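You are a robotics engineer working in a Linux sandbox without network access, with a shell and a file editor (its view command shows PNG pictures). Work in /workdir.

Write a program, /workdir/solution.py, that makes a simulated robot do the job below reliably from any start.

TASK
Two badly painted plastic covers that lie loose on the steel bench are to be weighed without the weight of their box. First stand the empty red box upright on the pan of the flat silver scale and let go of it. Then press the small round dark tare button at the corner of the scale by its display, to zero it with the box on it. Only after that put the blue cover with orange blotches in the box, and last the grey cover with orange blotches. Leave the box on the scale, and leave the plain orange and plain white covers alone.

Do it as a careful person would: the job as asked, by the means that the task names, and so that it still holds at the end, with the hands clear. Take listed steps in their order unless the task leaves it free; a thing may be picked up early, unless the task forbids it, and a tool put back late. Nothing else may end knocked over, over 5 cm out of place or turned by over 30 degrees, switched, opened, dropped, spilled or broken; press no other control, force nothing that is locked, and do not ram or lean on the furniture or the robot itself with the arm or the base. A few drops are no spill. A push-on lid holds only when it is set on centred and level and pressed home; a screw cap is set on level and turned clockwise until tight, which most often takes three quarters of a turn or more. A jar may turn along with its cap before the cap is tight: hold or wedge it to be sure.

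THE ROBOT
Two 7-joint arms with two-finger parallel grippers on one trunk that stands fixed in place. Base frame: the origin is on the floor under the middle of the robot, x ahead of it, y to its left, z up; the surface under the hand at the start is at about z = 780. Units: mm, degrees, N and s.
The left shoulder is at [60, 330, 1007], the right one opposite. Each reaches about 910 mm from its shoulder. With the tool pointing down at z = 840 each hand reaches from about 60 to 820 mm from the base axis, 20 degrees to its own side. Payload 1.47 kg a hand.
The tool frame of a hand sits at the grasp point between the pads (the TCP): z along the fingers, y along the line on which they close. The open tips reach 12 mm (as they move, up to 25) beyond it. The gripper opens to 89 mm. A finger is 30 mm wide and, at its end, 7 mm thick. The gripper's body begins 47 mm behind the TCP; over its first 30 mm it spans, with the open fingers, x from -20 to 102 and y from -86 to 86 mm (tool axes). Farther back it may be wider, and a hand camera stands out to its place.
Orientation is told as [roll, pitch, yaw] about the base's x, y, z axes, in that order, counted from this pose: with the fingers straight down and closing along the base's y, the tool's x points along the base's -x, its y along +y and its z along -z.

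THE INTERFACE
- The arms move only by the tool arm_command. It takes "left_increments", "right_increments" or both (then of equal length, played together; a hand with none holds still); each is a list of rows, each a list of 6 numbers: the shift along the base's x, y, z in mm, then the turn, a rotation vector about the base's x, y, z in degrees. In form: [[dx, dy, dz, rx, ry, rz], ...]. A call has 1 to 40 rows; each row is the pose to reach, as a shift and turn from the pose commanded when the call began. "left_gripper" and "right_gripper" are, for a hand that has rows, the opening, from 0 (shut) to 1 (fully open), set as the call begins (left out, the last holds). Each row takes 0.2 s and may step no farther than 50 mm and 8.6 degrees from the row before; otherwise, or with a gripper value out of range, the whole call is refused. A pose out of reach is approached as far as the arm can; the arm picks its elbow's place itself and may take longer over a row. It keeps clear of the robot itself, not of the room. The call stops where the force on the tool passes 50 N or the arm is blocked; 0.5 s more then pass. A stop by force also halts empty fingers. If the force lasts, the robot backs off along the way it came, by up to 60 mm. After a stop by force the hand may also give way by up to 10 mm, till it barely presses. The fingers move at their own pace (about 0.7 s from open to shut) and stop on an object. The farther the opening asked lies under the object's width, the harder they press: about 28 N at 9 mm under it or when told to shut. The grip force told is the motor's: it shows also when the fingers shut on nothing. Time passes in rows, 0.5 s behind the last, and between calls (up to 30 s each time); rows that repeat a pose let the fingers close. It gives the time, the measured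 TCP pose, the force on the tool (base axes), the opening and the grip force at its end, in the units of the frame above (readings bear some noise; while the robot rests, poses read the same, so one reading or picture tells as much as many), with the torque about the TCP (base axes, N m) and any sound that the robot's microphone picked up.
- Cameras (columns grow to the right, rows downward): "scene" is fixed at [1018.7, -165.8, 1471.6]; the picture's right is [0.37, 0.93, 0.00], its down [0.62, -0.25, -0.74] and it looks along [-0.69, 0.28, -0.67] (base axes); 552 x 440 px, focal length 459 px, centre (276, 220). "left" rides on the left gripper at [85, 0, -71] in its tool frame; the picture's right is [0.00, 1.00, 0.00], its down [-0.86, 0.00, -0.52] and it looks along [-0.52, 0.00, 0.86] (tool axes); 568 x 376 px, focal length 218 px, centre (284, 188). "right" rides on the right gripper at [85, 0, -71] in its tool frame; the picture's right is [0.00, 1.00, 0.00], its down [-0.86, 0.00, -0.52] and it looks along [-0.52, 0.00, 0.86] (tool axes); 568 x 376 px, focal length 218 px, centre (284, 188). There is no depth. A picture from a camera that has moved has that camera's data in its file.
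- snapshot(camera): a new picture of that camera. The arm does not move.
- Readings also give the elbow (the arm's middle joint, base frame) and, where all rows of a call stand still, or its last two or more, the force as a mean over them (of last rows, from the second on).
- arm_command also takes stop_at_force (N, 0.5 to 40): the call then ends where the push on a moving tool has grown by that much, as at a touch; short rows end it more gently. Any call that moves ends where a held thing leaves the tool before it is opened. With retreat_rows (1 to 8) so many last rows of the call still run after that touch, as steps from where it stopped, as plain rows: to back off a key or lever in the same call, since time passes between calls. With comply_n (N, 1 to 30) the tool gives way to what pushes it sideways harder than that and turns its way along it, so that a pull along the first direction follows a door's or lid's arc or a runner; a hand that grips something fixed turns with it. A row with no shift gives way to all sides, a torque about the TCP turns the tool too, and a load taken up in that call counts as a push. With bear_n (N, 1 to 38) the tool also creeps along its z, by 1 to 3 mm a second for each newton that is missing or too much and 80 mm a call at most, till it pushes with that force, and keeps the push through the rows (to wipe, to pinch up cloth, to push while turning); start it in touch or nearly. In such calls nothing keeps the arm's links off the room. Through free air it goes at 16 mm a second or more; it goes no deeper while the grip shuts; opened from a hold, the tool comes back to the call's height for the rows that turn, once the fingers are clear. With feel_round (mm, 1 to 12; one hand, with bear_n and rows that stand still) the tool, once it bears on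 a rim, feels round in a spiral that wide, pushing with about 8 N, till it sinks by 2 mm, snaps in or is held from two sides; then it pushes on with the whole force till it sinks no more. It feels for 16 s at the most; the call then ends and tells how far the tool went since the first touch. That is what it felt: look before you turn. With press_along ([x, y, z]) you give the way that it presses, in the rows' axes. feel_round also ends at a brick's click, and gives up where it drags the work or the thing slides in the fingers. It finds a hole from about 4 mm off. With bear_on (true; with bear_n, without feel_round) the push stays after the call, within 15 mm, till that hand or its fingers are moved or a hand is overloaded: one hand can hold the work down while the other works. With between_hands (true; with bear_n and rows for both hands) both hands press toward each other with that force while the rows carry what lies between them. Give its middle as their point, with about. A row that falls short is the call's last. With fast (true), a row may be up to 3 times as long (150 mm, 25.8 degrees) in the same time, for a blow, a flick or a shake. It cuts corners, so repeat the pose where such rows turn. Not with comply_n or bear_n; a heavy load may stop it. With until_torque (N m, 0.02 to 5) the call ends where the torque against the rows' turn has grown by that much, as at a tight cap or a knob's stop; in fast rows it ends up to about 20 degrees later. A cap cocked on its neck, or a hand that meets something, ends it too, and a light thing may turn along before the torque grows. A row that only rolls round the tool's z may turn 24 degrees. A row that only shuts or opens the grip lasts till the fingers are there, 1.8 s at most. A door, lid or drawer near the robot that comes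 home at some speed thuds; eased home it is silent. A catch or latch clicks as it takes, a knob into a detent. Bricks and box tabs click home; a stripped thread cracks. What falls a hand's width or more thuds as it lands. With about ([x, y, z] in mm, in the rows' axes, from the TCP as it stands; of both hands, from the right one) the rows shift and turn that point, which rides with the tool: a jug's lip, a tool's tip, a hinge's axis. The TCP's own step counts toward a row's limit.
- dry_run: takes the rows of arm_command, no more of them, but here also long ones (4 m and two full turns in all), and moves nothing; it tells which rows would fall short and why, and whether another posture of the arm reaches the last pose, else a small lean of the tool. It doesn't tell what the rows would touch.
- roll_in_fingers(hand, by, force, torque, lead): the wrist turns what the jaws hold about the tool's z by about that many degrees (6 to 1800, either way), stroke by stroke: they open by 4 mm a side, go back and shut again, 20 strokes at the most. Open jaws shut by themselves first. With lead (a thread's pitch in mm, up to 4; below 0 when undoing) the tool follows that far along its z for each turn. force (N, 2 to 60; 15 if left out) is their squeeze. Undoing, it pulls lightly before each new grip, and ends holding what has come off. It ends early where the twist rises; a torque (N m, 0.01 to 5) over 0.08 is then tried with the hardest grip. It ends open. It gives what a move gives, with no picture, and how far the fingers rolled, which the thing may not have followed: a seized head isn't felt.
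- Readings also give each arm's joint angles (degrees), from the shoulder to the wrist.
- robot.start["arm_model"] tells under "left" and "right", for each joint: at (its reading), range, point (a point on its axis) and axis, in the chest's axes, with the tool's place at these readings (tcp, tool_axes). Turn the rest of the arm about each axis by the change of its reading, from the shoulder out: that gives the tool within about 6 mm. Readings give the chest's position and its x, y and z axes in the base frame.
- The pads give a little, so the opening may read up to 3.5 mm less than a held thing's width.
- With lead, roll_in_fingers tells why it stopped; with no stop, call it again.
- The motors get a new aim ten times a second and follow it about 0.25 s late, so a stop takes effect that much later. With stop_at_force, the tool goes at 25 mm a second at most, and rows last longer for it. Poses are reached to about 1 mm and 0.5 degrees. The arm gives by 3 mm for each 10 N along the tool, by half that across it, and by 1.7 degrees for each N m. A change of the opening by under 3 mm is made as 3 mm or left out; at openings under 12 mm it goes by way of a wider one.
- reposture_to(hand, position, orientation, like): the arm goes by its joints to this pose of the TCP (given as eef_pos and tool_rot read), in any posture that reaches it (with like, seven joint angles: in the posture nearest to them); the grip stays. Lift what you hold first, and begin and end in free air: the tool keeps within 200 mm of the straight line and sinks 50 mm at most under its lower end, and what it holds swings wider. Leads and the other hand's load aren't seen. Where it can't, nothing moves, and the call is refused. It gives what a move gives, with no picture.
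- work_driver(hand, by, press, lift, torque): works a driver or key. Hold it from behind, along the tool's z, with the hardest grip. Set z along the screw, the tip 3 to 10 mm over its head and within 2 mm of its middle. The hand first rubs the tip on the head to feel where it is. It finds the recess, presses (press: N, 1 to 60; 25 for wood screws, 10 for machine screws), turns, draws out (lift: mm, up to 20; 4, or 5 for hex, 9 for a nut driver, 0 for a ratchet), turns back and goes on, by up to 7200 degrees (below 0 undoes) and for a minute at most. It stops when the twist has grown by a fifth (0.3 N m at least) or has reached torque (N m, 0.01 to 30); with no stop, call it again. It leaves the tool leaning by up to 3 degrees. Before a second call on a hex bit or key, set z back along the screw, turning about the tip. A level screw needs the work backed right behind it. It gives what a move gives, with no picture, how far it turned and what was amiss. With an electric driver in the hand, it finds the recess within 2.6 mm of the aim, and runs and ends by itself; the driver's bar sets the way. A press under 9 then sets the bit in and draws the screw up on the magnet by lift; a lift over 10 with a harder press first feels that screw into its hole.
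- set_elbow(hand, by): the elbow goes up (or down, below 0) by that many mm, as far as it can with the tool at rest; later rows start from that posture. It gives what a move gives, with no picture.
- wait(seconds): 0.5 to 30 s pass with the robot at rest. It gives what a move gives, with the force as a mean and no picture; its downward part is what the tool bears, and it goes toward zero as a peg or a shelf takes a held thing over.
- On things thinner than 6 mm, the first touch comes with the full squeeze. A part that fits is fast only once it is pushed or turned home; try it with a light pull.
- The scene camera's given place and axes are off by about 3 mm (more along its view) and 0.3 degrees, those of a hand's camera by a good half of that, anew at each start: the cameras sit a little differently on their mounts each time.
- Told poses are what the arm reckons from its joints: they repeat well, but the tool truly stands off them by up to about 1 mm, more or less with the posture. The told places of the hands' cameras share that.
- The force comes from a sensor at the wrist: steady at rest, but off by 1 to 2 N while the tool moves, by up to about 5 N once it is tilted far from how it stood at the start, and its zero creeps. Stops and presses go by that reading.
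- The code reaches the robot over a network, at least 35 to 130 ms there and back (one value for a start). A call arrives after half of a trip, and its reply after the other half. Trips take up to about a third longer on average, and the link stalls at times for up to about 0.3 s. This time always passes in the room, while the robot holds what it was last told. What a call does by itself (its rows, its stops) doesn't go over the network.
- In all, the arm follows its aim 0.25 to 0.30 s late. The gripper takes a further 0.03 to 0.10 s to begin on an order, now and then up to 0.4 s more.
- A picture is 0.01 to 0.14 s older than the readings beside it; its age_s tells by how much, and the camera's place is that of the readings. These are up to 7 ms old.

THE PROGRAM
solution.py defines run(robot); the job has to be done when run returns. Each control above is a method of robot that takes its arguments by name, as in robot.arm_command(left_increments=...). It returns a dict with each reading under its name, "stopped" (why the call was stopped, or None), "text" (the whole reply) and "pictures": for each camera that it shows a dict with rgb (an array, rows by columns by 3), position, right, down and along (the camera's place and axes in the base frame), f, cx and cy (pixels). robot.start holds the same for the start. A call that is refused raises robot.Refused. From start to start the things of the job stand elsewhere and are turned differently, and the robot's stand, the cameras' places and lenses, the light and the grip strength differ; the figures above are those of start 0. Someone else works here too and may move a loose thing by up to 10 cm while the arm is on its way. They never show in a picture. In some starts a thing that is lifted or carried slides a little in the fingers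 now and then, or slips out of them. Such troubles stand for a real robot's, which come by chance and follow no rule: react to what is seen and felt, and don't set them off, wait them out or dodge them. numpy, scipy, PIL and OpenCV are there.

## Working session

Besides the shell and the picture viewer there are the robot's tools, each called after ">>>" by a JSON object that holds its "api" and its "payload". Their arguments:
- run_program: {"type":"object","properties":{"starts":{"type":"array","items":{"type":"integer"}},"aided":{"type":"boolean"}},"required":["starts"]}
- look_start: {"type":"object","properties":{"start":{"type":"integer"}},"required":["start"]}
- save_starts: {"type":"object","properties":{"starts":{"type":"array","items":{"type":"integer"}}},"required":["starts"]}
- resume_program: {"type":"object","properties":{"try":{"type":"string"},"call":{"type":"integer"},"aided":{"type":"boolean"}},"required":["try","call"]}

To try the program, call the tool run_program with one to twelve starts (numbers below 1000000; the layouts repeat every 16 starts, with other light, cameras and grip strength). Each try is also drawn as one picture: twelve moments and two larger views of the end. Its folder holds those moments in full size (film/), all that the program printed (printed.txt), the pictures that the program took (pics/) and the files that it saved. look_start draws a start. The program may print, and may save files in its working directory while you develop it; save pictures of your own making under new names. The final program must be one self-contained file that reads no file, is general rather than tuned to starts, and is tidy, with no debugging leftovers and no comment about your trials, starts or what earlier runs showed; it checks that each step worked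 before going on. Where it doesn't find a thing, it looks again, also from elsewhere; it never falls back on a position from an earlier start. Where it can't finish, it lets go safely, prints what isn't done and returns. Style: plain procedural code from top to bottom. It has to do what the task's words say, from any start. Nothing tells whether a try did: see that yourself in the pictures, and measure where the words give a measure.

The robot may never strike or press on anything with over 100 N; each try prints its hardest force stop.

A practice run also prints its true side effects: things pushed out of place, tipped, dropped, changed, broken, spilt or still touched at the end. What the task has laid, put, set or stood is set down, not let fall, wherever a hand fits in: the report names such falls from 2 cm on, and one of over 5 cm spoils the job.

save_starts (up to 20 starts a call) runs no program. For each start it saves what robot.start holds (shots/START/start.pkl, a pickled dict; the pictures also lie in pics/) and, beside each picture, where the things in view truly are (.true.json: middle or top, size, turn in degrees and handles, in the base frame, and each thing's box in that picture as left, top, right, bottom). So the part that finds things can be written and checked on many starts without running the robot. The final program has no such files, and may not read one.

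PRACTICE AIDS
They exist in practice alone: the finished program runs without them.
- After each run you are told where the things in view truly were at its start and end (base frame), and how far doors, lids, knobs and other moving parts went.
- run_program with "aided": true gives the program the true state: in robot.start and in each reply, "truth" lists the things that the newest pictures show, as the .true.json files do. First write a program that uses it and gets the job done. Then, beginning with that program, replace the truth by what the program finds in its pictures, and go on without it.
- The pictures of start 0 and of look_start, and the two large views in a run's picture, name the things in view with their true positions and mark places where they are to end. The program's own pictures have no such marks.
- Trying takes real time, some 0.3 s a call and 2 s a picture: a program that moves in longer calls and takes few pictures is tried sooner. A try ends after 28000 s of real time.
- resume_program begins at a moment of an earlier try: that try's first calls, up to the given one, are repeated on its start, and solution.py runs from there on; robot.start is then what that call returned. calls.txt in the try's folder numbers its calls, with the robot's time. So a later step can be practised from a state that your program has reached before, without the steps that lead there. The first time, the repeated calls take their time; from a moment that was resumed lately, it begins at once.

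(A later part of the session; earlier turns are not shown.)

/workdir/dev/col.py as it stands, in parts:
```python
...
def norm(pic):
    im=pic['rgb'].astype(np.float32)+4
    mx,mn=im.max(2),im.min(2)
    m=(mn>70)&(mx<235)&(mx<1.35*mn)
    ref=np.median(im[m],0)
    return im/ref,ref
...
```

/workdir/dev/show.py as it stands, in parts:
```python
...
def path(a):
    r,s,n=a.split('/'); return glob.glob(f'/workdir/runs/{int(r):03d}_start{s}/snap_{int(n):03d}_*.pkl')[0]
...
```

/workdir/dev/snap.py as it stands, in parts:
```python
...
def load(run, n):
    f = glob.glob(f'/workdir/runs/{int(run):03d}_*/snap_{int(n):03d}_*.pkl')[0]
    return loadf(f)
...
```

>>> {"api": "run_program", "payload": {"starts": [200,201,202,203,204,205,206,207,208,209,210,211], "aided": false}}

```text
start 200: the program ran to its end; ended at 142 s after 74 calls; force stops 0; side effects: none; picture: runs/026_start200/film.png
truly, at the start (base frame, mm): red reject box middle [409.0, 43.0, 807.0], turned 176.0 degrees; parts scale pan top [578.0, -140.0, 798.0], turned -90.0 degrees; parts scale tare button middle [474.0, -195.0, 799.0], slid to -0.0 (shut 0.0, open 2.0); scrapped cover middle [456.0, 218.0, 795.0], turned -161.0 degrees; scrapped cover middle [251.0, 175.0, 795.0], turned 154.0 degrees; loose bench cover middle [485.0, 280.0, 795.0], turned -10.0 degrees; loose bench cover middle [555.0, 330.0, 795.0], turned -85.0 degrees; loose bench cover middle [480.0, 400.0, 795.0], turned -65.0 degrees; parts scale middle [560.0, -140.0, 789.0], turned -90.0 degrees; unpainted cover middle [655.0, 130.0, 799.0], turned -92.0 degrees; unpainted cover middle [657.0, 50.0, 799.0], turned -92.0 degrees; loose bench cover middle [565.0, 440.0, 795.0], turned -104.0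 degrees; yellow blanks box middle [685.0, 90.0, 807.0], turned -90.0 degrees; unpainted cover middle [711.0, 130.0, 799.0], turned -87.0 degrees; tray ticket middle [500.0, -350.0, 780.0], turned -86.0 degrees; unpainted cover middle [713.0, 50.0, 799.0], turned -93.0 degrees
truly, at the end (base frame, mm): red reject box middle [579.0, -135.0, 825.0], turned -89.0 degrees; parts scale pan top [578.0, -140.0, 798.0], turned -90.0 degrees; parts scale tare button middle [474.0, -195.0, 799.0], slid to -0.0 (shut 0.0, open 2.0); scrapped cover middle [569.0, -171.0, 817.0], turned -36.0 degrees; scrapped cover middle [588.0, -111.0, 817.0], turned 141.0 degrees; tray ticket middle [500.0, -350.0, 780.0], turned -86.0 degrees; marker pen middle [520.0, -480.0, 789.0], turned -20.0 degrees; loose bench cover middle [485.0, 520.0, 795.0], turned -96.0 degrees; loose bench cover middle [480.0, 400.0, 795.0], turned -65.0 degrees; masking tape middle [520.0, -610.0, 792.0], turned -90.0 degrees; rubber stamp middle [620.0, -310.0, 819.0], turned -90.0 degrees; loose bench cover middle [560.0, 550.0, 795.0], turned -82.0 degrees; ink pad middle [675.0, -418.0, 788.0], turned -90.0 degrees; loose bench cover middle [565.0, 440.0, 795.0], turned -104.0 degrees; parts scale middle [560.0, -140.0, 789.0], turned -90.0 degrees; loose bench cover middle [485.0, 280.0, 795.0], turned -10.0 degrees
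truly, parts that move: parts scale tare button slides from 0 (shut) to 2 (open) mm: -0 at the start, -0 to 2 on the way, -0 at the end; zero button slides from 0 (shut) to 5 (open) mm: -0 at the start, -0 to -0 on the way, -0 at the end; start button slides from 0 (shut) to 5 (open) mm: -0 at the start, -0 to -0 on the way, -0 at the end; stop button slides from 0 (shut) to 5 (open) mm: -0 at the start, -0 to -0 on the way, -0 at the end; speed dial turns from -90 (shut) to 90 (open) degrees: 0 at the start, 0 to 0 on the way, 0 at the end; emergency stop slides from 0 (shut) to 8 (open) mm: 0 at the start, 0 to 0 on the way, 0 at the end; main switch turns from 0 (shut) to 90 (open) degrees: 90 at the start, 90 to 90 on the way, 90 at the end
Done: the box stands on the tared scale with both covers in it.

start 201: the program ran to its end; ended at 200 s after 114 calls; force stops 0; side effects: none; picture: runs/026_start201/film.png
truly, at the start (base frame, mm): red reject box middle [435.0, 124.0, 807.0], turned 26.0 degrees; parts scale pan top [628.0, -90.0, 798.0], turned -90.0 degrees; parts scale tare button middle [524.0, -145.0, 799.0], slid to -0.0 (shut 0.0, open 2.0); scrapped cover middle [417.0, 286.0, 795.0], turned -52.0 degrees; scrapped cover middle [292.0, 263.0, 795.0], turned 154.0 degrees; parts scale middle [610.0, -90.0, 789.0], turned -90.0 degrees; loose bench cover middle [535.0, 330.0, 795.0], turned -10.0 degrees; tray ticket middle [550.0, -300.0, 780.0], turned -86.0 degrees; rubber stamp middle [670.0, -260.0, 819.0], turned -90.0 degrees
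truly, at the end (base frame, mm): red reject box middle [628.0, -90.0, 825.0], turned -90.0 degrees; parts scale pan top [628.0, -90.0, 798.0], turned -90.0 degrees; parts scale tare button middle [524.0, -145.0, 799.0], slid to -0.0 (shut 0.0, open 2.0); scrapped cover middle [619.0, -123.0, 817.0], turned -38.0 degrees; scrapped cover middle [640.0, -63.0, 817.0], turned 139.0 degrees; marker pen middle [570.0, -430.0, 789.0], turned -20.0 degrees; tray ticket middle [550.0, -300.0, 780.0], turned -86.0 degrees; masking tape middle [570.0, -560.0, 792.0], turned -90.0 degrees; loose bench cover middle [530.0, 450.0, 795.0], turned -65.0 degrees; loose bench cover middle [535.0, 570.0, 795.0], turned -96.0 degrees; loose bench cover middle [535.0, 330.0, 795.0], turned -10.0 degrees
truly, parts that move: parts scale tare button slides from 0 (shut) to 2 (open) mm: -0 at the start, -0 to 2 on the way, -0 at the end; stop button slides from 0 (shut) to 5 (open) mm: -0 at the start, -0 to -0 on the way, -0 at the end; zero button slides from 0 (shut) to 5 (open) mm: -0 at the start, -0 to -0 on the way, -0 at the end; speed dial turns from -90 (shut) to 90 (open) degrees: 0 at the start, 0 to 0 on the way, 0 at the end; start button slides from 0 (shut) to 5 (open) mm: -0 at the start, -0 to -0 on the way, -0 at the end; emergency stop slides from 0 (shut) to 8 (open) mm: 0 at the start, 0 to 0 on the way, 0 at the end; main switch turns from 0 (shut) to 90 (open) degrees: 90 at the start, 90 to 90 on the way, 90 at the end; jig spindle 4 turns from 0 (shut) to 360 (open) degrees: -0 at the start, -0 to -0 on the way, -0 at the end
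Done: the box stands on the tared scale with both covers in it.

start 202: the program ran to its end; ended at 132 s after 74 calls; force stops 0; side effects: none; picture: runs/026_start202/film.png
truly, at the start (base frame, mm): red reject box middle [434.0, 43.0, 807.0], turned 24.0 degrees; parts scale pan top [578.0, -190.0, 798.0], turned -90.0 degrees; parts scale tare button middle [474.0, -245.0, 799.0], slid to -0.0 (shut 0.0, open 2.0); scrapped cover middle [394.0, 190.0, 795.0], turned -174.0 degrees; scrapped cover middle [274.0, 111.0, 795.0], turned -32.0 degrees; loose bench cover middle [485.0, 230.0, 795.0], turned -10.0 degrees; parts scale middle [560.0, -190.0, 789.0], turned -90.0 degrees; loose bench cover middle [480.0, 350.0, 795.0], turned -65.0 degrees; loose bench cover middle [555.0, 280.0, 795.0], turned -85.0 degrees; tray ticket middle [500.0, -400.0, 780.0], turned -86.0 degrees; rubber stamp middle [620.0, -360.0, 819.0], turned -90.0 degrees
truly, at the end (base frame, mm): red reject box middle [578.0, -188.0, 825.0], turned 91.0 degrees; parts scale pan top [578.0, -190.0, 798.0], turned -90.0 degrees; parts scale tare button middle [474.0, -245.0, 799.0], slid to -0.0 (shut 0.0, open 2.0); scrapped cover middle [570.0, -222.0, 817.0], turned 144.0 degrees; scrapped cover middle [587.0, -162.0, 817.0], turned -40.0 degrees; tray ticket middle [500.0, -400.0, 780.0], turned -86.0 degrees; marker pen middle [520.0, -530.0, 789.0], turned -20.0 degrees; loose bench cover middle [485.0, 470.0, 795.0], turned -96.0 degrees; rubber stamp middle [620.0, -360.0, 819.0], turned -90.0 degrees; loose bench cover middle [480.0, 350.0, 795.0], turned -65.0 degrees; parts scale middle [560.0, -190.0, 789.0], turned -90.0 degrees; masking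 tape middle [520.0, -660.0, 792.0], turned -90.0 degrees; loose bench cover middle [560.0, 500.0, 795.0], turned -82.0 degrees; ink pad middle [675.0, -468.0, 788.0], turned -90.0 degrees; loose bench cover middle [565.0, 390.0, 795.0], turned -104.0 degrees
truly, parts that move: parts scale tare button slides from 0 (shut) to 2 (open) mm: -0 at the start, -0 to 2 on the way, -0 at the end; stop button slides from 0 (shut) to 5 (open) mm: -0 at the start, -0 to -0 on the way, -0 at the end; zero button slides from 0 (shut) to 5 (open) mm: -0 at the start, -0 to -0 on the way, -0 at the end; speed dial turns from -90 (shut) to 90 (open) degrees: 0 at the start, 0 to 0 on the way, 0 at the end; start button slides from 0 (shut) to 5 (open) mm: -0 at the start, -0 to -0 on the way, -0 at the end; emergency stop slides from 0 (shut) to 8 (open) mm: 0 at the start, 0 to 0 on the way, 0 at the end; main switch turns from 0 (shut) to 90 (open) degrees: 90 at the start, 90 to 90 on the way, 90 at the end
Done: the box stands on the tared scale with both covers in it.

start 203: the program ran to its end; ended at 135 s after 74 calls; force stops 0; side effects: none; picture: runs/026_start203/film.png
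truly, at the start (base frame, mm): red reject box middle [489.0, 119.0, 807.0], turned 169.0 degrees; parts scale pan top [578.0, -140.0, 798.0], turned -90.0 degrees; parts scale tare button middle [474.0, -195.0, 799.0], slid to -0.0 (shut 0.0, open 2.0); scrapped cover middle [418.0, 250.0, 795.0], turned -95.0 degrees; scrapped cover middle [248.0, 151.0, 795.0], turned 135.0 degrees; parts scale middle [560.0, -140.0, 789.0], turned -90.0 degrees; loose bench cover middle [485.0, 280.0, 795.0], turned -10.0 degrees; tray ticket middle [500.0, -350.0, 780.0], turned -86.0 degrees; rubber stamp middle [620.0, -310.0, 819.0], turned -90.0 degrees; zero button middle [759.0, -219.0, 952.0], slid to -0.0 (shut 0.0, open 5.0); loose bench cover middle [480.0, 400.0, 795.0], turned -65.0 degrees; loose bench cover middle [555.0, 330.0, 795.0], turned -85.0 degrees; start button middle [760.0, -104.0, 891.0], slid to -0.0 (shut 0.0, open 5.0); unpainted cover middle [657.0, 50.0, 799.0], turned -92.0 degrees; stop button middle [760.0, -161.0, 891.0], slid to -0.0 (shut 0.0, open 5.0); speed dial middle [755.0, -229.0, 873.0], turned to 0.0 degrees (shut -90.0, open 90.0)
truly, at the end (base frame, mm): red reject box middle [578.0, -144.0, 825.0], turned 91.0 degrees; parts scale pan top [578.0, -140.0, 798.0], turned -90.0 degrees; parts scale tare button middle [474.0, -195.0, 799.0], slid to -0.0 (shut 0.0, open 2.0); scrapped cover middle [589.0, -109.0, 817.0], turned -38.0 degrees; scrapped cover middle [574.0, -163.0, 817.0], turned 150.0 degrees; tray ticket middle [500.0, -350.0, 780.0], turned -86.0 degrees; marker pen middle [520.0, -480.0, 789.0], turned -20.0 degrees; loose bench cover middle [485.0, 520.0, 795.0], turned -96.0 degrees; loose bench cover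 middle [480.0, 400.0, 795.0], turned -65.0 degrees; masking tape middle [520.0, -610.0, 792.0], turned -90.0 degrees; rubber stamp middle [620.0, -310.0, 819.0], turned -90.0 degrees; loose bench cover middle [560.0, 550.0, 795.0], turned -82.0 degrees; ink pad middle [675.0, -418.0, 788.0], turned -90.0 degrees; loose bench cover middle [565.0, 440.0, 795.0], turned -104.0 degrees; parts scale middle [560.0, -140.0, 789.0], turned -90.0 degrees; loose bench cover middle [485.0, 280.0, 795.0], turned -10.0 degrees
truly, parts that move: parts scale tare button slides from 0 (shut) to 2 (open) mm: -0 at the start, -0 to 2 on the way, -0 at the end; zero button slides from 0 (shut) to 5 (open) mm: -0 at the start, -0 to -0 on the way, -0 at the end; start button slides from 0 (shut) to 5 (open) mm: -0 at the start, -0 to -0 on the way, -0 at the end; stop button slides from 0 (shut) to 5 (open) mm: -0 at the start, -0 to -0 on the way, -0 at the end; speed dial turns from -90 (shut) to 90 (open) degrees: 0 at the start, 0 to 0 on the way, 0 at the end; emergency stop slides from 0 (shut) to 8 (open) mm: 0 at the start, 0 to 0 on the way, 0 at the end; main switch turns from 0 (shut) to 90 (open) degrees: 90 at the start, 90 to 90 on the way, 90 at the end
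Done: the box stands on the tared scale with both covers in it.

start 204: the program ran to its end; ended at 172 s after 93 calls; force stops 0; side effects: none; picture: runs/026_start204/film.png
truly, at the start (base frame, mm): red reject box middle [500.0, 70.0, 807.0], turned -90.0 degrees; parts scale pan top [628.0, -140.0, 798.0], turned -90.0 degrees; parts scale tare button middle [524.0, -195.0, 799.0], slid to -0.0 (shut 0.0, open 2.0); scrapped cover middle [460.0, 239.0, 795.0], turned 83.0 degrees; scrapped cover middle [258.0, 109.0, 795.0], turned 68.0 degrees; loose bench cover middle [535.0, 280.0, 795.0], turned -10.0 degrees; loose bench cover middle [530.0, 400.0, 795.0], turned -65.0 degrees; loose bench cover middle [605.0, 330.0, 795.0], turned -85.0 degrees; parts scale middle [610.0, -140.0, 789.0], turned -90.0 degrees; loose bench cover middle [615.0, 440.0, 795.0], turned -104.0 degrees; unpainted cover middle [705.0, 130.0, 799.0], turned -92.0 degrees; tray ticket middle [550.0, -350.0, 780.0], turned -86.0 degrees; loose bench cover middle [535.0, 520.0, 795.0], turned -96.0 degrees
truly, at the end (base frame, mm): red reject box middle [629.0, -142.0, 825.0], turned -89.0 degrees; parts scale pan top [628.0, -140.0, 798.0], turned -90.0 degrees; parts scale tare button middle [524.0, -195.0, 799.0], slid to -0.0 (shut 0.0, open 2.0); scrapped cover middle [621.0, -172.0, 817.0], turned 143.0 degrees; scrapped cover middle [641.0, -114.0, 817.0], turned 140.0 degrees; tray ticket middle [550.0, -350.0, 780.0], turned -86.0 degrees; marker pen middle [570.0, -480.0, 789.0], turned -20.0 degrees; masking tape middle [570.0, -610.0, 792.0], turned -90.0 degrees; loose bench cover middle [530.0, 400.0, 795.0], turned -65.0 degrees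; rubber stamp middle [670.0, -310.0, 819.0], turned -90.0 degrees
truly, parts that move: parts scale tare button slides from 0 (shut) to 2 (open) mm: -0 at the start, -0 to 2 on the way, -0 at the end; stop button slides from 0 (shut) to 5 (open) mm: -0 at the start, -0 to -0 on the way, -0 at the end; zero button slides from 0 (shut) to 5 (open) mm: -0 at the start, -0 to -0 on the way, -0 at the end; speed dial turns from -90 (shut) to 90 (open) degrees: 0 at the start, 0 to 0 on the way, 0 at the end; start button slides from 0 (shut) to 5 (open) mm: -0 at the start, -0 to -0 on the way, -0 at the end; emergency stop slides from 0 (shut) to 8 (open) mm: 0 at the start, 0 to 0 on the way, 0 at the end; main switch turns from 0 (shut) to 90 (open) degrees: 90 at the start, 90 to 90 on the way, 90 at the end
Done: the box stands on the tared scale with both covers in it.

start 205: the program ran to its end; ended at 137 s after 74 calls; force stops 0; side effects: none; picture: runs/026_start205/film.png
truly, at the start (base frame, mm): red reject box middle [534.0, 139.0, 807.0], turned -21.0 degrees; parts scale pan top [628.0, -90.0, 798.0], turned -90.0 degrees; parts scale tare button middle [524.0, -145.0, 799.0], slid to -0.0 (shut 0.0, open 2.0); scrapped cover middle [356.0, 126.0, 795.0], turned -41.0 degrees; scrapped cover middle [269.0, 98.0, 795.0], turned 39.0 degrees; loose bench cover middle [535.0, 330.0, 795.0], turned -10.0 degrees; parts scale middle [610.0, -90.0, 789.0], turned -90.0 degrees; loose bench cover middle [605.0, 380.0, 795.0], turned -85.0 degrees; loose bench cover middle [530.0, 450.0, 795.0], turned -65.0 degrees; tray ticket middle [550.0, -300.0, 780.0], turned -86.0 degrees; unpainted cover middle [705.0, 180.0, 799.0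], turned -92.0 degrees; unpainted cover middle [707.0, 100.0, 799.0], turned -92.0 degrees; rubber stamp middle [670.0, -260.0, 819.0], turned -90.0 degrees; yellow blanks box middle [735.0, 140.0, 807.0], turned -90.0 degrees; loose bench cover middle [615.0, 490.0, 795.0], turned -104.0 degrees
truly, at the end (base frame, mm): red reject box middle [628.0, -92.0, 825.0], turned -90.0 degrees; parts scale pan top [628.0, -90.0, 798.0], turned -90.0 degrees; parts scale tare button middle [524.0, -145.0, 799.0], slid to -0.0 (shut 0.0, open 2.0); scrapped cover middle [616.0, -122.0, 817.0], turned -37.0 degrees; scrapped cover middle [636.0, -64.0, 817.0], turned 138.0 degrees; marker pen middle [570.0, -430.0, 789.0], turned -20.0 degrees; tray ticket middle [550.0, -300.0, 780.0], turned -86.0 degrees; masking tape middle [570.0, -560.0, 792.0], turned -90.0 degrees; loose bench cover middle [530.0, 450.0, 795.0], turned -65.0 degrees; loose bench cover middle [535.0, 570.0, 795.0], turned -96.0 degrees; loose bench cover middle [535.0, 330.0, 795.0], turned -10.0 degrees
truly, parts that move: parts scale tare button slides from 0 (shut) to 2 (open) mm: -0 at the start, -0 to 2 on the way, -0 at the end; stop button slides from 0 (shut) to 5 (open) mm: -0 at the start, -0 to -0 on the way, -0 at the end; zero button slides from 0 (shut) to 5 (open) mm: -0 at the start, -0 to -0 on the way, -0 at the end; speed dial turns from -90 (shut) to 90 (open) degrees: 0 at the start, 0 to 0 on the way, 0 at the end; start button slides from 0 (shut) to 5 (open) mm: -0 at the start, -0 to -0 on the way, -0 at the end; emergency stop slides from 0 (shut) to 8 (open) mm: 0 at the start, 0 to 0 on the way, 0 at the end; main switch turns from 0 (shut) to 90 (open) degrees: 90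 at the start, 90 to 90 on the way, 90 at the end
Done: the box stands on the tared scale with both covers in it.

start 206: the program ran to its end; ended at 141 s after 74 calls; force stops 0; side effects: none; picture: runs/026_start206/film.png
truly, at the start (base frame, mm): red reject box middle [521.0, 155.0, 807.0], turned 81.0 degrees; parts scale pan top [578.0, -140.0, 798.0], turned -90.0 degrees; parts scale tare button middle [474.0, -195.0, 799.0], slid to -0.0 (shut 0.0, open 2.0); scrapped cover middle [402.0, 224.0, 795.0], turned 105.0 degrees; scrapped cover middle [305.0, 88.0, 795.0], turned -132.0 degrees; loose bench cover middle [485.0, 280.0, 795.0], turned -10.0 degrees; loose bench cover middle [555.0, 330.0, 795.0], turned -85.0 degrees; loose bench cover middle [480.0, 400.0, 795.0], turned -65.0 degrees; parts scale middle [560.0, -140.0, 789.0], turned -90.0 degrees; unpainted cover middle [655.0, 130.0, 799.0], turned -92.0 degrees; tray ticket middle [500.0, -350.0, 780.0], turned -86.0 degrees; unpainted cover middle [657.0, 50.0, 799.0], turned -92.0 degrees; zero button middle [759.0, -219.0, 952.0], slid to -0.0 (shut 0.0, open 5.0)
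truly, at the end (base frame, mm): red reject box middle [579.0, -139.0, 825.0], turned 91.0 degrees; parts scale pan top [578.0, -140.0, 798.0], turned -90.0 degrees; parts scale tare button middle [474.0, -195.0, 799.0], slid to -0.0 (shut 0.0, open 2.0); scrapped cover middle [566.0, -170.0, 817.0], turned 143.0 degrees; scrapped cover middle [585.0, -113.0, 817.0], turned -38.0 degrees; tray ticket middle [500.0, -350.0, 780.0], turned -86.0 degrees; marker pen middle [520.0, -480.0, 789.0], turned -20.0 degrees; loose bench cover middle [485.0, 520.0, 795.0], turned -96.0 degrees; loose bench cover middle [480.0, 400.0, 795.0], turned -65.0 degrees; masking tape middle [520.0, -610.0, 792.0], turned -90.0 degrees; rubber stamp middle [620.0, -310.0, 819.0], turned -90.0 degrees; loose bench cover middle [560.0, 550.0, 795.0], turned -82.0 degrees; ink pad middle [675.0, -418.0, 788.0], turned -90.0 degrees; loose bench cover middle [565.0, 440.0, 795.0], turned -104.0 degrees; parts scale middle [560.0, -140.0, 789.0], turned -90.0 degrees; loose bench cover middle [485.0, 280.0, 795.0], turned -10.0 degrees
truly, parts that move: parts scale tare button slides from 0 (shut) to 2 (open) mm: -0 at the start, -0 to 2 on the way, -0 at the end; zero button slides from 0 (shut) to 5 (open) mm: -0 at the start, -0 to -0 on the way, -0 at the end; stop button slides from 0 (shut) to 5 (open) mm: -0 at the start, -0 to -0 on the way, -0 at the end; speed dial turns from -90 (shut) to 90 (open) degrees: 0 at the start, 0 to 0 on the way, 0 at the end; start button slides from 0 (shut) to 5 (open) mm: -0 at the start, -0 to -0 on the way, -0 at the end; emergency stop slides from 0 (shut) to 8 (open) mm: 0 at the start, 0 to 0 on the way, 0 at the end; main switch turns from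 0 (shut) to 90 (open) degrees: 90 at the start, 90 to 90 on the way, 90 at the end
Done: the box stands on the tared scale with both covers in it.

start 207: the program ran to its end; ended at 140 s after 74 calls; force stops 0; side effects: none; picture: runs/026_start207/film.png
truly, at the start (base frame, mm): red reject box middle [505.0, -6.0, 807.0], turned 10.0 degrees; parts scale pan top [578.0, -190.0, 798.0], turned -90.0 degrees; parts scale tare button middle [474.0, -245.0, 799.0], slid to -0.0 (shut 0.0, open 2.0); scrapped cover middle [363.0, 166.0, 795.0], turned 134.0 degrees; scrapped cover middle [258.0, 50.0, 795.0], turned 103.0 degrees; loose bench cover middle [485.0, 230.0, 795.0], turned -10.0 degrees; loose bench cover middle [555.0, 280.0, 795.0], turned -85.0 degrees; loose bench cover middle [480.0, 350.0, 795.0], turned -65.0 degrees; parts scale middle [560.0, -190.0, 789.0], turned -90.0 degrees; tray ticket middle [500.0, -400.0, 780.0], turned -86.0 degrees; loose bench cover middle [565.0, 390.0, 795.0], turned -104.0 degrees; unpainted cover middle [655.0, 80.0, 799.0], turned -92.0 degrees; rubber stamp middle [620.0, -360.0, 819.0], turned -90.0 degrees; zero button middle [759.0, -269.0, 952.0], slid to -0.0 (shut 0.0, open 5.0); loose bench cover middle [485.0, 470.0, 795.0], turned -96.0 degrees; unpainted cover middle [657.0, 0.0, 799.0], turned -92.0 degrees
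truly, at the end (base frame, mm): red reject box middle [580.0, -188.0, 825.0], turned 90.0 degrees; parts scale pan top [578.0, -190.0, 798.0], turned -90.0 degrees; parts scale tare button middle [474.0, -245.0, 799.0], slid to -0.0 (shut 0.0, open 2.0); scrapped cover middle [596.0, -157.0, 817.0], turned 139.0 degrees; scrapped cover middle [576.0, -216.0, 817.0], turned 143.0 degrees; tray ticket middle [500.0, -400.0, 780.0], turned -86.0 degrees; marker pen middle [520.0, -530.0, 789.0], turned -20.0 degrees; loose bench cover middle [485.0, 470.0, 795.0], turned -96.0 degrees; rubber stamp middle [620.0, -360.0, 819.0], turned -90.0 degrees; loose bench cover middle [480.0, 350.0, 795.0], turned -65.0 degrees; parts scale middle [560.0, -190.0, 789.0], turned -90.0 degrees; masking tape middle [520.0, -660.0, 792.0], turned -90.0 degrees; loose bench cover middle [560.0, 500.0, 795.0], turned -82.0 degrees; ink pad middle [675.0, -468.0, 788.0], turned -90.0 degrees; loose bench cover middle [565.0, 390.0, 795.0], turned -104.0 degrees
truly, parts that move: parts scale tare button slides from 0 (shut) to 2 (open) mm: -0 at the start, -0 to 2 on the way, -0 at the end; zero button slides from 0 (shut) to 5 (open) mm: -0 at the start, -0 to -0 on the way, -0 at the end; stop button slides from 0 (shut) to 5 (open) mm: -0 at the start, -0 to -0 on the way, -0 at the end; speed dial turns from -90 (shut) to 90 (open) degrees: 0 at the start, 0 to 0 on the way, 0 at the end; start button slides from 0 (shut) to 5 (open) mm: -0 at the start, -0 to -0 on the way, -0 at the end; emergency stop slides from 0 (shut) to 8 (open) mm: 0 at the start, 0 to 0 on the way, 0 at the end; main switch turns from 0 (shut) to 90 (open) degrees: 90 at the start, 90 to 90 on the way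, 90 at the end
Done: the box stands on the tared scale with both covers in it.

start 208: the program ran to its end; ended at 202 s after 105 calls; force stops 0; side effects: none; picture: runs/026_start208/film.png
truly, at the start (base frame, mm): red reject box middle [510.0, 104.0, 807.0], turned 180.0 degrees; parts scale pan top [578.0, -90.0, 798.0], turned -90.0 degrees; parts scale tare button middle [474.0, -145.0, 799.0], slid to -0.0 (shut 0.0, open 2.0); scrapped cover middle [351.0, 271.0, 795.0], turned 87.0 degrees; scrapped cover middle [243.0, 245.0, 795.0], turned 149.0 degrees; loose bench cover middle [485.0, 330.0, 795.0], turned -10.0 degrees; loose bench cover middle [555.0, 380.0, 795.0], turned -85.0 degrees; loose bench cover middle [480.0, 450.0, 795.0], turned -65.0 degrees; parts scale middle [560.0, -90.0, 789.0], turned -90.0 degrees; unpainted cover middle [655.0, 180.0, 799.0], turned -92.0 degrees; unpainted cover middle [657.0, 100.0, 799.0], turned -92.0 degrees; yellow blanks box middle [685.0, 140.0, 807.0], turned -90.0 degrees; loose bench cover middle [565.0, 490.0, 795.0], turned -104.0 degrees; unpainted cover middle [711.0, 180.0, 799.0], turned -87.0 degrees; zero button middle [760.0, -169.0, 952.0], slid to -0.0 (shut 0.0, open 5.0); unpainted cover middle [713.0, 100.0, 799.0], turned -93.0 degrees
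truly, at the end (base frame, mm): red reject box middle [581.0, -86.0, 825.0], turned -90.0 degrees; parts scale pan top [578.0, -90.0, 798.0], turned -90.0 degrees; parts scale tare button middle [474.0, -145.0, 799.0], slid to -0.0 (shut 0.0, open 2.0); scrapped cover middle [547.0, -85.0, 814.0], turned -90.0 degrees; scrapped cover middle [599.0, -84.0, 817.0], turned -92.0 degrees; marker pen middle [520.0, -430.0, 789.0], turned -20.0 degrees; tray ticket middle [500.0, -300.0, 780.0], turned -86.0 degrees; masking tape middle [520.0, -560.0, 792.0], turned -90.0 degrees; loose bench cover middle [485.0, 570.0, 795.0], turned -96.0 degrees; loose bench cover middle [480.0, 450.0, 795.0], turned -65.0 degrees; rubber stamp middle [620.0, -260.0, 819.0], turned -90.0 degrees; loose bench cover middle [485.0, 330.0, 795.0], turned -10.0 degrees; loose bench cover middle [565.0, 490.0, 795.0], turned -104.0 degrees; loose bench cover middle [560.0, 600.0, 795.0], turned -82.0 degrees; ink pad middle [675.0, -368.0, 788.0], turned -90.0 degrees; loose bench cover middle [555.0, 380.0, 795.0], turned -85.0 degrees
truly, parts that move: parts scale tare button slides from 0 (shut) to 2 (open) mm: -0 at the start, -0 to 2 on the way, -0 at the end; zero button slides from 0 (shut) to 5 (open) mm: -0 at the start, -0 to -0 on the way, -0 at the end; start button slides from 0 (shut) to 5 (open) mm: -0 at the start, -0 to -0 on the way, -0 at the end; stop button slides from 0 (shut) to 5 (open) mm: -0 at the start, -0 to -0 on the way, -0 at the end; speed dial turns from -90 (shut) to 90 (open) degrees: 0 at the start, 0 to 0 on the way, 0 at the end; emergency stop slides from 0 (shut) to 8 (open) mm: 0 at the start, 0 to 0 on the way, 0 at the end; main switch turns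 from 0 (shut) to 90 (open) degrees: 90 at the start, 90 to 90 on the way, 90 at the end
Done: the box stands on the tared scale with both covers in it.

start 209: the program ran to its end; ended at 143 s after 74 calls; force stops 0; side effects: none; picture: runs/026_start209/film.png
truly, at the start (base frame, mm): red reject box middle [558.0, 53.0, 807.0], turned 178.0 degrees; parts scale pan top [628.0, -140.0, 798.0], turned -90.0 degrees; parts scale tare button middle [524.0, -195.0, 799.0], slid to -0.0 (shut 0.0, open 2.0); scrapped cover middle [477.0, 222.0, 795.0], turned 169.0 degrees; scrapped cover middle [292.0, 24.0, 795.0], turned 84.0 degrees; parts scale middle [610.0, -140.0, 789.0], turned -90.0 degrees; tray ticket middle [550.0, -350.0, 780.0], turned -86.0 degrees; loose bench cover middle [535.0, 280.0, 795.0], turned -10.0 degrees; rubber stamp middle [670.0, -310.0, 819.0], turned -90.0 degrees; zero button middle [809.0, -219.0, 952.0], slid to -0.0 (shut 0.0, open 5.0); marker pen middle [570.0, -480.0, 789.0], turned -20.0 degrees; loose bench cover middle [605.0, 330.0, 795.0], turned -85.0 degrees; stop button middle [810.0, -161.0, 891.0], slid to -0.0 (shut 0.0, open 5.0); speed dial middle [805.0, -229.0, 873.0], turned to 0.0 degrees (shut -90.0, open 90.0); loose bench cover middle [530.0, 400.0, 795.0], turned -65.0 degrees; start button middle [810.0, -104.0, 891.0], slid to -0.0 (shut 0.0, open 5.0)
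truly, at the end (base frame, mm): red reject box middle [629.0, -142.0, 825.0], turned -90.0 degrees; parts scale pan top [628.0, -140.0, 798.0], turned -90.0 degrees; parts scale tare button middle [524.0, -195.0, 799.0], slid to -0.0 (shut 0.0, open 2.0); scrapped cover middle [645.0, -108.0, 817.0], turned 141.0 degrees; scrapped cover middle [626.0, -166.0, 817.0], turned 141.0 degrees; tray ticket middle [550.0, -350.0, 780.0], turned -86.0 degrees; marker pen middle [570.0, -480.0, 789.0], turned -20.0 degrees; loose bench cover middle [535.0, 520.0, 795.0], turned -96.0 degrees; loose bench cover middle [530.0, 400.0, 795.0], turned -65.0 degrees; masking tape middle [570.0, -610.0, 792.0], turned -90.0 degrees; rubber stamp middle [670.0, -310.0, 819.0], turned -90.0 degrees
truly, parts that move: parts scale tare button slides from 0 (shut) to 2 (open) mm: -0 at the start, -0 to 2 on the way, -0 at the end; zero button slides from 0 (shut) to 5 (open) mm: -0 at the start, -0 to -0 on the way, -0 at the end; stop button slides from 0 (shut) to 5 (open) mm: -0 at the start, -0 to -0 on the way, -0 at the end; speed dial turns from -90 (shut) to 90 (open) degrees: 0 at the start, 0 to 0 on the way, 0 at the end; start button slides from 0 (shut) to 5 (open) mm: -0 at the start, -0 to -0 on the way, -0 at the end; emergency stop slides from 0 (shut) to 8 (open) mm: 0 at the start, 0 to 0 on the way, 0 at the end; main switch turns from 0 (shut) to 90 (open) degrees: 90 at the start, 90 to 90 on the way, 90 at the end
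Done: the box stands on the tared scale with both covers in it.

start 210: the program ran to its end; ended at 176 s after 93 calls; force stops 0; side effects: none; picture: runs/026_start210/film.png
truly, at the start (base frame, mm): red reject box middle [529.0, 114.0, 807.0], turned 32.0 degrees; parts scale pan top [678.0, -90.0, 798.0], turned -90.0 degrees; parts scale tare button middle [574.0, -145.0, 799.0], slid to -0.0 (shut 0.0, open 2.0); scrapped cover middle [666.0, 147.0, 795.0], turned 90.0 degrees; scrapped cover middle [356.0, 30.0, 795.0], turned 37.0 degrees; loose bench cover middle [585.0, 330.0, 795.0], turned -10.0 degrees
truly, at the end (base frame, mm): red reject box middle [679.0, -91.0, 825.0], turned 90.0 degrees; parts scale pan top [678.0, -90.0, 798.0], turned -90.0 degrees; parts scale tare button middle [574.0, -145.0, 799.0], slid to -0.0 (shut 0.0, open 2.0); scrapped cover middle [693.0, -58.0, 817.0], turned 141.0 degrees; scrapped cover middle [674.0, -115.0, 817.0], turned 141.0 degrees; marker pen middle [620.0, -430.0, 789.0], turned -20.0 degrees; tray ticket middle [600.0, -300.0, 780.0], turned -86.0 degrees; masking tape middle [620.0, -560.0, 792.0], turned -90.0 degrees; loose bench cover middle [580.0, 450.0, 795.0], turned -65.0 degrees; loose bench cover middle [585.0, 570.0, 795.0], turned -96.0 degrees
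truly, parts that move: parts scale tare button slides from 0 (shut) to 2 (open) mm: -0 at the start, -0 to 2 on the way, -0 at the end; stop button slides from 0 (shut) to 5 (open) mm: -0 at the start, -0 to -0 on the way, -0 at the end; zero button slides from 0 (shut) to 5 (open) mm: -0 at the start, -0 to -0 on the way, -0 at the end; speed dial turns from -90 (shut) to 90 (open) degrees: 0 at the start, 0 to 0 on the way, 0 at the end; start button slides from 0 (shut) to 5 (open) mm: -0 at the start, -0 to -0 on the way, -0 at the end; emergency stop slides from 0 (shut) to 8 (open) mm: 0 at the start, 0 to 0 on the way, 0 at the end; main switch turns from 0 (shut) to 90 (open) degrees: 90 at the start, 90 to 90 on the way, 90 at the end
Done: the box stands on the tared scale with both covers in it.

start 211: the program ran to its end; ended at 138 s after 74 calls; force stops 0; side effects: none; picture: runs/026_start211/film.png
truly, at the start (base frame, mm): red reject box middle [532.0, 52.0, 807.0], turned -157.0 degrees; parts scale pan top [628.0, -140.0, 798.0], turned -90.0 degrees; parts scale tare button middle [524.0, -195.0, 799.0], slid to -0.0 (shut 0.0, open 2.0); scrapped cover middle [492.0, 206.0, 795.0], turned -66.0 degrees; scrapped cover middle [301.0, 152.0, 795.0], turned -115.0 degrees; loose bench cover middle [535.0, 280.0, 795.0], turned -10.0 degrees; loose bench cover middle [530.0, 400.0, 795.0], turned -65.0 degrees; loose bench cover middle [605.0, 330.0, 795.0], turned -85.0 degrees; parts scale middle [610.0, -140.0, 789.0], turned -90.0 degrees; loose bench cover middle [615.0, 440.0, 795.0], turned -104.0 degrees; tray ticket middle [550.0, -350.0, 780.0], turned -86.0 degrees; unpainted cover middle [705.0, 130.0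, 799.0], turned -92.0 degrees; loose bench cover middle [535.0, 520.0, 795.0], turned -96.0 degrees
truly, at the end (base frame, mm): red reject box middle [629.0, -141.0, 825.0], turned -90.0 degrees; parts scale pan top [628.0, -140.0, 798.0], turned -90.0 degrees; parts scale tare button middle [524.0, -195.0, 799.0], slid to -0.0 (shut 0.0, open 2.0); scrapped cover middle [645.0, -108.0, 817.0], turned -39.0 degrees; scrapped cover middle [628.0, -163.0, 817.0], turned -30.0 degrees; tray ticket middle [550.0, -350.0, 780.0], turned -86.0 degrees; marker pen middle [570.0, -480.0, 789.0], turned -20.0 degrees; loose bench cover middle [535.0, 520.0, 795.0], turned -96.0 degrees; masking tape middle [570.0, -610.0, 792.0], turned -90.0 degrees; loose bench cover middle [530.0, 400.0, 795.0], turned -65.0 degrees; rubber stamp middle [670.0, -310.0, 819.0], turned -90.0 degrees
truly, parts that move: parts scale tare button slides from 0 (shut) to 2 (open) mm: -0 at the start, -0 to 2 on the way, -0 at the end; stop button slides from 0 (shut) to 5 (open) mm: -0 at the start, -0 to -0 on the way, -0 at the end; zero button slides from 0 (shut) to 5 (open) mm: -0 at the start, -0 to -0 on the way, -0 at the end; speed dial turns from -90 (shut) to 90 (open) degrees: 0 at the start, 0 to 0 on the way, 0 at the end; start button slides from 0 (shut) to 5 (open) mm: -0 at the start, -0 to -0 on the way, -0 at the end; emergency stop slides from 0 (shut) to 8 (open) mm: 0 at the start, 0 to 0 on the way, 0 at the end; main switch turns from 0 (shut) to 90 (open) degrees: 90 at the start, 90 to 90 on the way, 90 at the end
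Done: the box stands on the tared scale with both covers in it.
```

```bash
cd /workdir; cat dev/mont.py; for s in 200 201 204 208 210; do echo == $s; ls runs/026_start$s/pics | grep png | tr '\n' ' '; echo; done; head -c 1500 runs/026_start201/calls.txt
```

```text
import sys,glob,os
from PIL import Image, ImageDraw
fs=sys.argv[2:]; cols=int(sys.argv[1])
ims=[Image.open(f).convert('RGB') for f in fs]
W,H=568,376
rows=(len(ims)+cols-1)//cols
out=Image.new('RGB',(W*cols,H*rows))
for i,(f,im) in enumerate(zip(fs,ims)):
    im=im.resize((W,H)) if im.size!=(W,H) else im
    ImageDraw.Draw(im).text((4,4),f.split('/')[-3]+' '+os.path.basename(f),fill=(255,255,0))
    out.paste(im,(i%cols*W,i//cols*H))
os.makedirs('view',exist_ok=True); out.save('view/m.png')
== 200
000_left.png 000_right.png 000_scene.png 004_right.png 007_right.png 010_right.png 018_right.png 027_right.png 029_right.png 039_right.png 042_right.png 045_right.png 049_right.png 056_right.png 067_right.png 070_right.png 074_right.png 081_right.png 091_right.png 
== 201
000_left.png 000_right.png 000_scene.png 004_right.png 007_right.png 008_right.png 009_scene.png 011_right.png 015_right.png 017_right.png 018_scene.png 020_right.png 024_right.png 026_right.png 027_scene.png 029_right.png 033_right.png 040_right.png 050_right.png 052_right.png 062_right.png 065_right.png 069_left.png 071_left.png 075_left.png 086_left.png 087_scene.png 091_right.png 094_right.png 102_right.png 111_right.png 114_right.png 117_right.png 124_right.png 134_right.png 
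== 204
000_left.png 000_right.png 000_scene.png 004_right.png 006_right.png 010_right.png 017_right.png 026_right.png 028_right.png 038_right.png 041_right.png 045_left.png 047_left.png 051_left.png 062_left.png 063_scene.png 067_right.png 071_right.png 078_right.png 089_right.png 091_right.png 095_right.png 102_right.png 111_right.png 
== 208
000_left.png 000_right.png 000_scene.png 004_right.png 007_right.png 010_right.png 018_right.png 027_right.png 029_right.png 039_right.png 042_right.png 044_right.png 048_right.png 057_right.png 058_scene.png 060_right.png 063_right.png 067_right.png 074_right.png 084_right.png 088_right.png 092_right.png 099_right.png 100_scene.png 104_right.png 106_right.png 110_right.png 117_right.png 126_right.png 
== 210
000_left.png 000_right.png 000_scene.png 004_right.png 007_right.png 010_right.png 018_right.png 027_right.png 029_right.png 039_right.png 042_right.png 046_left.png 048_left.png 052_left.png 063_left.png 064_scene.png 068_right.png 072_right.png 079_right.png 089_right.png 091_right.png 095_right.png 102_right.png 111_right.png 
1 4.8 s arm_command
2 6.8 s arm_command
3 6.9 s snapshot
4 12.6 s arm_command
5 12.6 s snapshot
6 12.8 s snapshot
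7 12.9 s snapshot
8 14.6 s arm_command
9 14.7 s snapshot
10 15.7 s arm_command
11 19.1 s arm_command
12 19.2 s snapshot
13 20.7 s arm_command
14 20.8 s snapshot
15 20.9 s snapshot
16 21.9 s arm_command
17 22.0 s snapshot
18 22.9 s arm_command
19 26.4 s arm_command
20 26.5 s snapshot
21 28.1 s arm_command
22 28.1 s snapshot
23 28.2 s snapshot
24 32.1 s arm_command
25 32.2 s snapshot
26 33.1 s arm_command
27 36.5 s arm_command
28 36.6 s snapshot
29 38.5 s arm_command
30 39.7 s arm_command
31 40.5 s arm_command
32 45.5 s arm_command
33 48.1 s arm_command
34 48.2 s snapshot
35 49.1 s arm_command
36 53.0 s arm_command
37 54.3 s arm_command
38 55.9 s arm_command
39 57.3 s arm_command
40 63.9 s arm_command
41 64.9 s arm_command
42 65.0 s snapshot
43 66.5 s arm_command
44 66.6 s snapshot
45 67.5 s arm_command
46 71.3 s arm_command
47 75.1 s arm_command
48 76.7 s arm_command
49 77.9 s arm_command
50 80.5 s wait
51 81.3 s arm_command
52 81.3 s snapshot
53 82.8 s arm_command
54 82.9 s snapshot
55 86.6 s arm_command
56 90.6 s arm_command
57 90.7 s snapshot
58 95.3 s arm_command
59 95.4 s snapshot
60 96.3 s arm_command
61 100.7 s arm_command
62 100.8 s snapshot
63 102.8 s arm_command
64 104.0 s arm_command
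65 106.2 s arm_command
66 107.1 s arm_command
67 110.6 s arm_command
68 111.6 s arm_command
69 113.2 s arm_command
70 114.9 s arm_command
71 114.9 s snapshot
72 115.0 s snap
```

View /workdir/runs/026_start208/film.png

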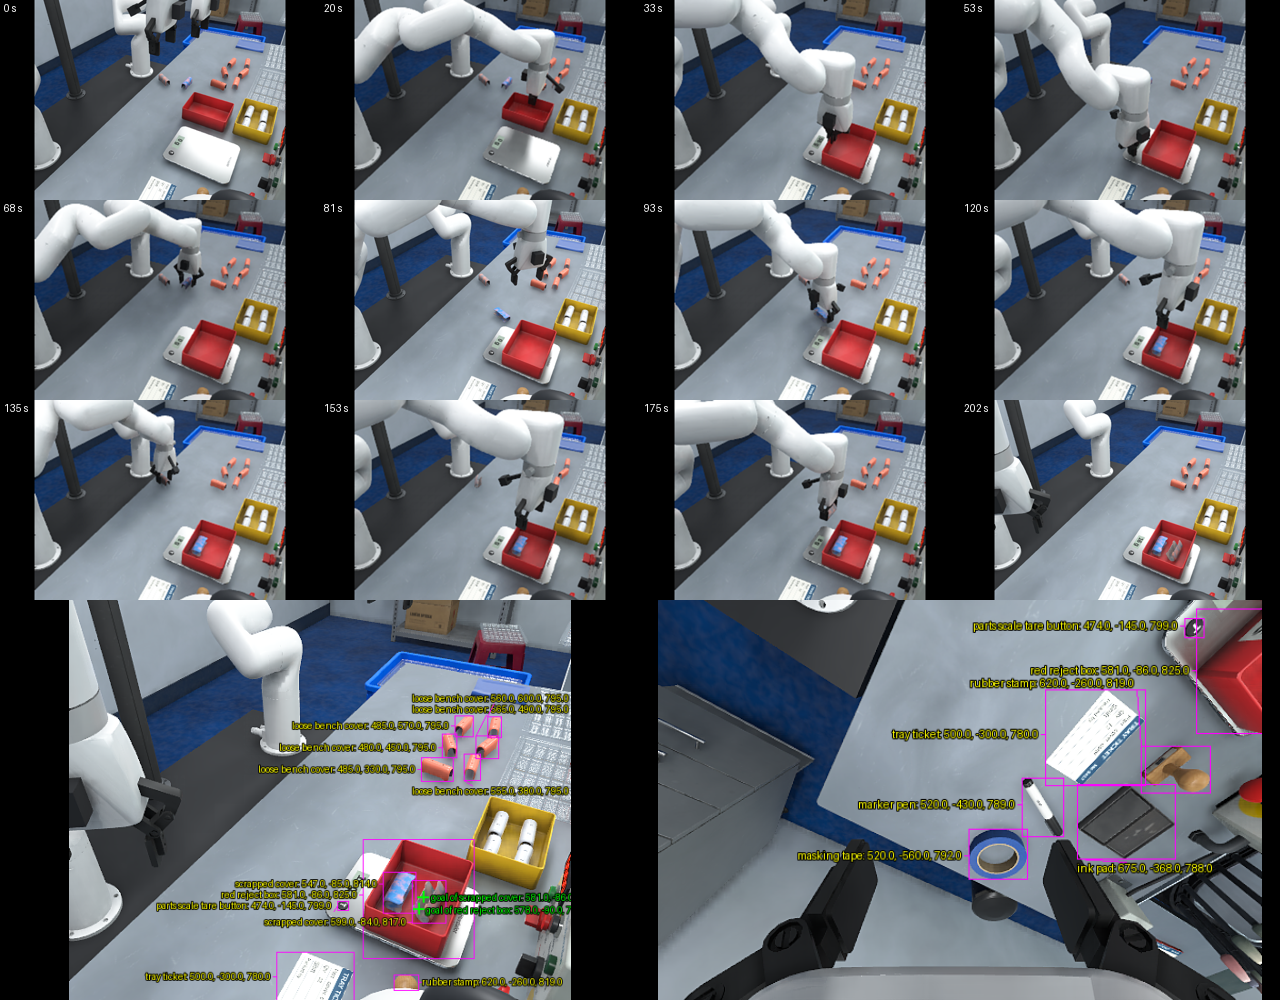

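```bash
cd /workdir && P=runs/026_start201/pics; python3 dev/mont.py 3 $P/007_right.png $P/008_right.png $P/009_scene.png $P/011_right.png $P/015_right.png $P/018_scene.png $P/020_right.png $P/024_right.png $P/027_scene.png $P/029_right.png $P/033_right.png $P/040_right.png && cp view/m.png view/m201.png
cat > dev/disp.py <<'EOF'
import sys,glob,json,re,numpy as np,cv2
from PIL import Image, ImageDraw
sys.path.insert(0,'.')
run=sys.argv[1]
PAN={200:(578,-140),201:(628,-90),202:(578,-190),203:(578,-140),204:(628,-140),205:(628,-90),206:(578,-140),207:(578,-190),208:(578,-90),209:(628,-140),210:(678,-90),211:(628,-140)}
rows=[]
for s,(px,py) in PAN.items():
    tiles=[]
    for f in sorted(glob.glob(f'runs/{run}_start{s}/pics/*_right.png')):
        try: j=json.load(open(f[:-4]+'.json'))
        except Exception: continue
        pos=np.array(j['position']); r,d,a=(np.array(j[k]) for k in('right','down','along'))
        c=np.array([px-104,py,798.5])
        if np.linalg.norm(c-pos)>290: continue
        X,Y=np.meshgrid(np.linspace(20,-20,48),np.linspace(40,-40,96),indexing='ij')
        o=np.stack([c[0]+X,c[1]+Y,c[2]+0*X],-1)-pos
        z=o@a
        if z.min()<20: continue
        u=j['cx']-.5+j['f']*(o@r)/z; v=j['cy']-.5+j['f']*(o@d)/z
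        if u.min()<0 or v.min()<0 or u.max()>567 or v.max()>330: continue
        im=cv2.remap(np.array(Image.open(f).convert('RGB')),u.astype('f4'),v.astype('f4'),cv2.INTER_CUBIC)
        t=Image.fromarray(im); ImageDraw.Draw(t).text((1,0),f.split('/')[-1][:3],fill=(255,0,0)); tiles.append(t)
    rows.append((s,tiles))
W=max(len(t) for _,t in rows)
out=Image.new('RGB',(30+98*W,50*len(rows)))
for i,(s,tiles) in enumerate(rows):
    ImageDraw.Draw(out).text((2,i*50+20),str(s),fill=(255,255,0))
    for k,t in enumerate(tiles): out.paste(t,(30+98*k,i*50))
out=out.resize((int(out.width*1.3),int(out.height*1.3)),Image.BICUBIC)
out.save('view/disp.png'); print(out.size)
EOF
cat runs/026_start200/pics/004_right.json | head -c 500; python3 dev/disp.py 026
```

```text
{"position": [383.9, -129.9, 1005.0], "right": [0.3387, 0.9409, 0.0029], "down": [0.8063, -0.2919, 0.5145], "along": [0.4849, -0.1719, -0.8575], "f": 217.9, "cx": 284.0, "cy": 188.0, "age_s": 0.028}(1567, 780)
```

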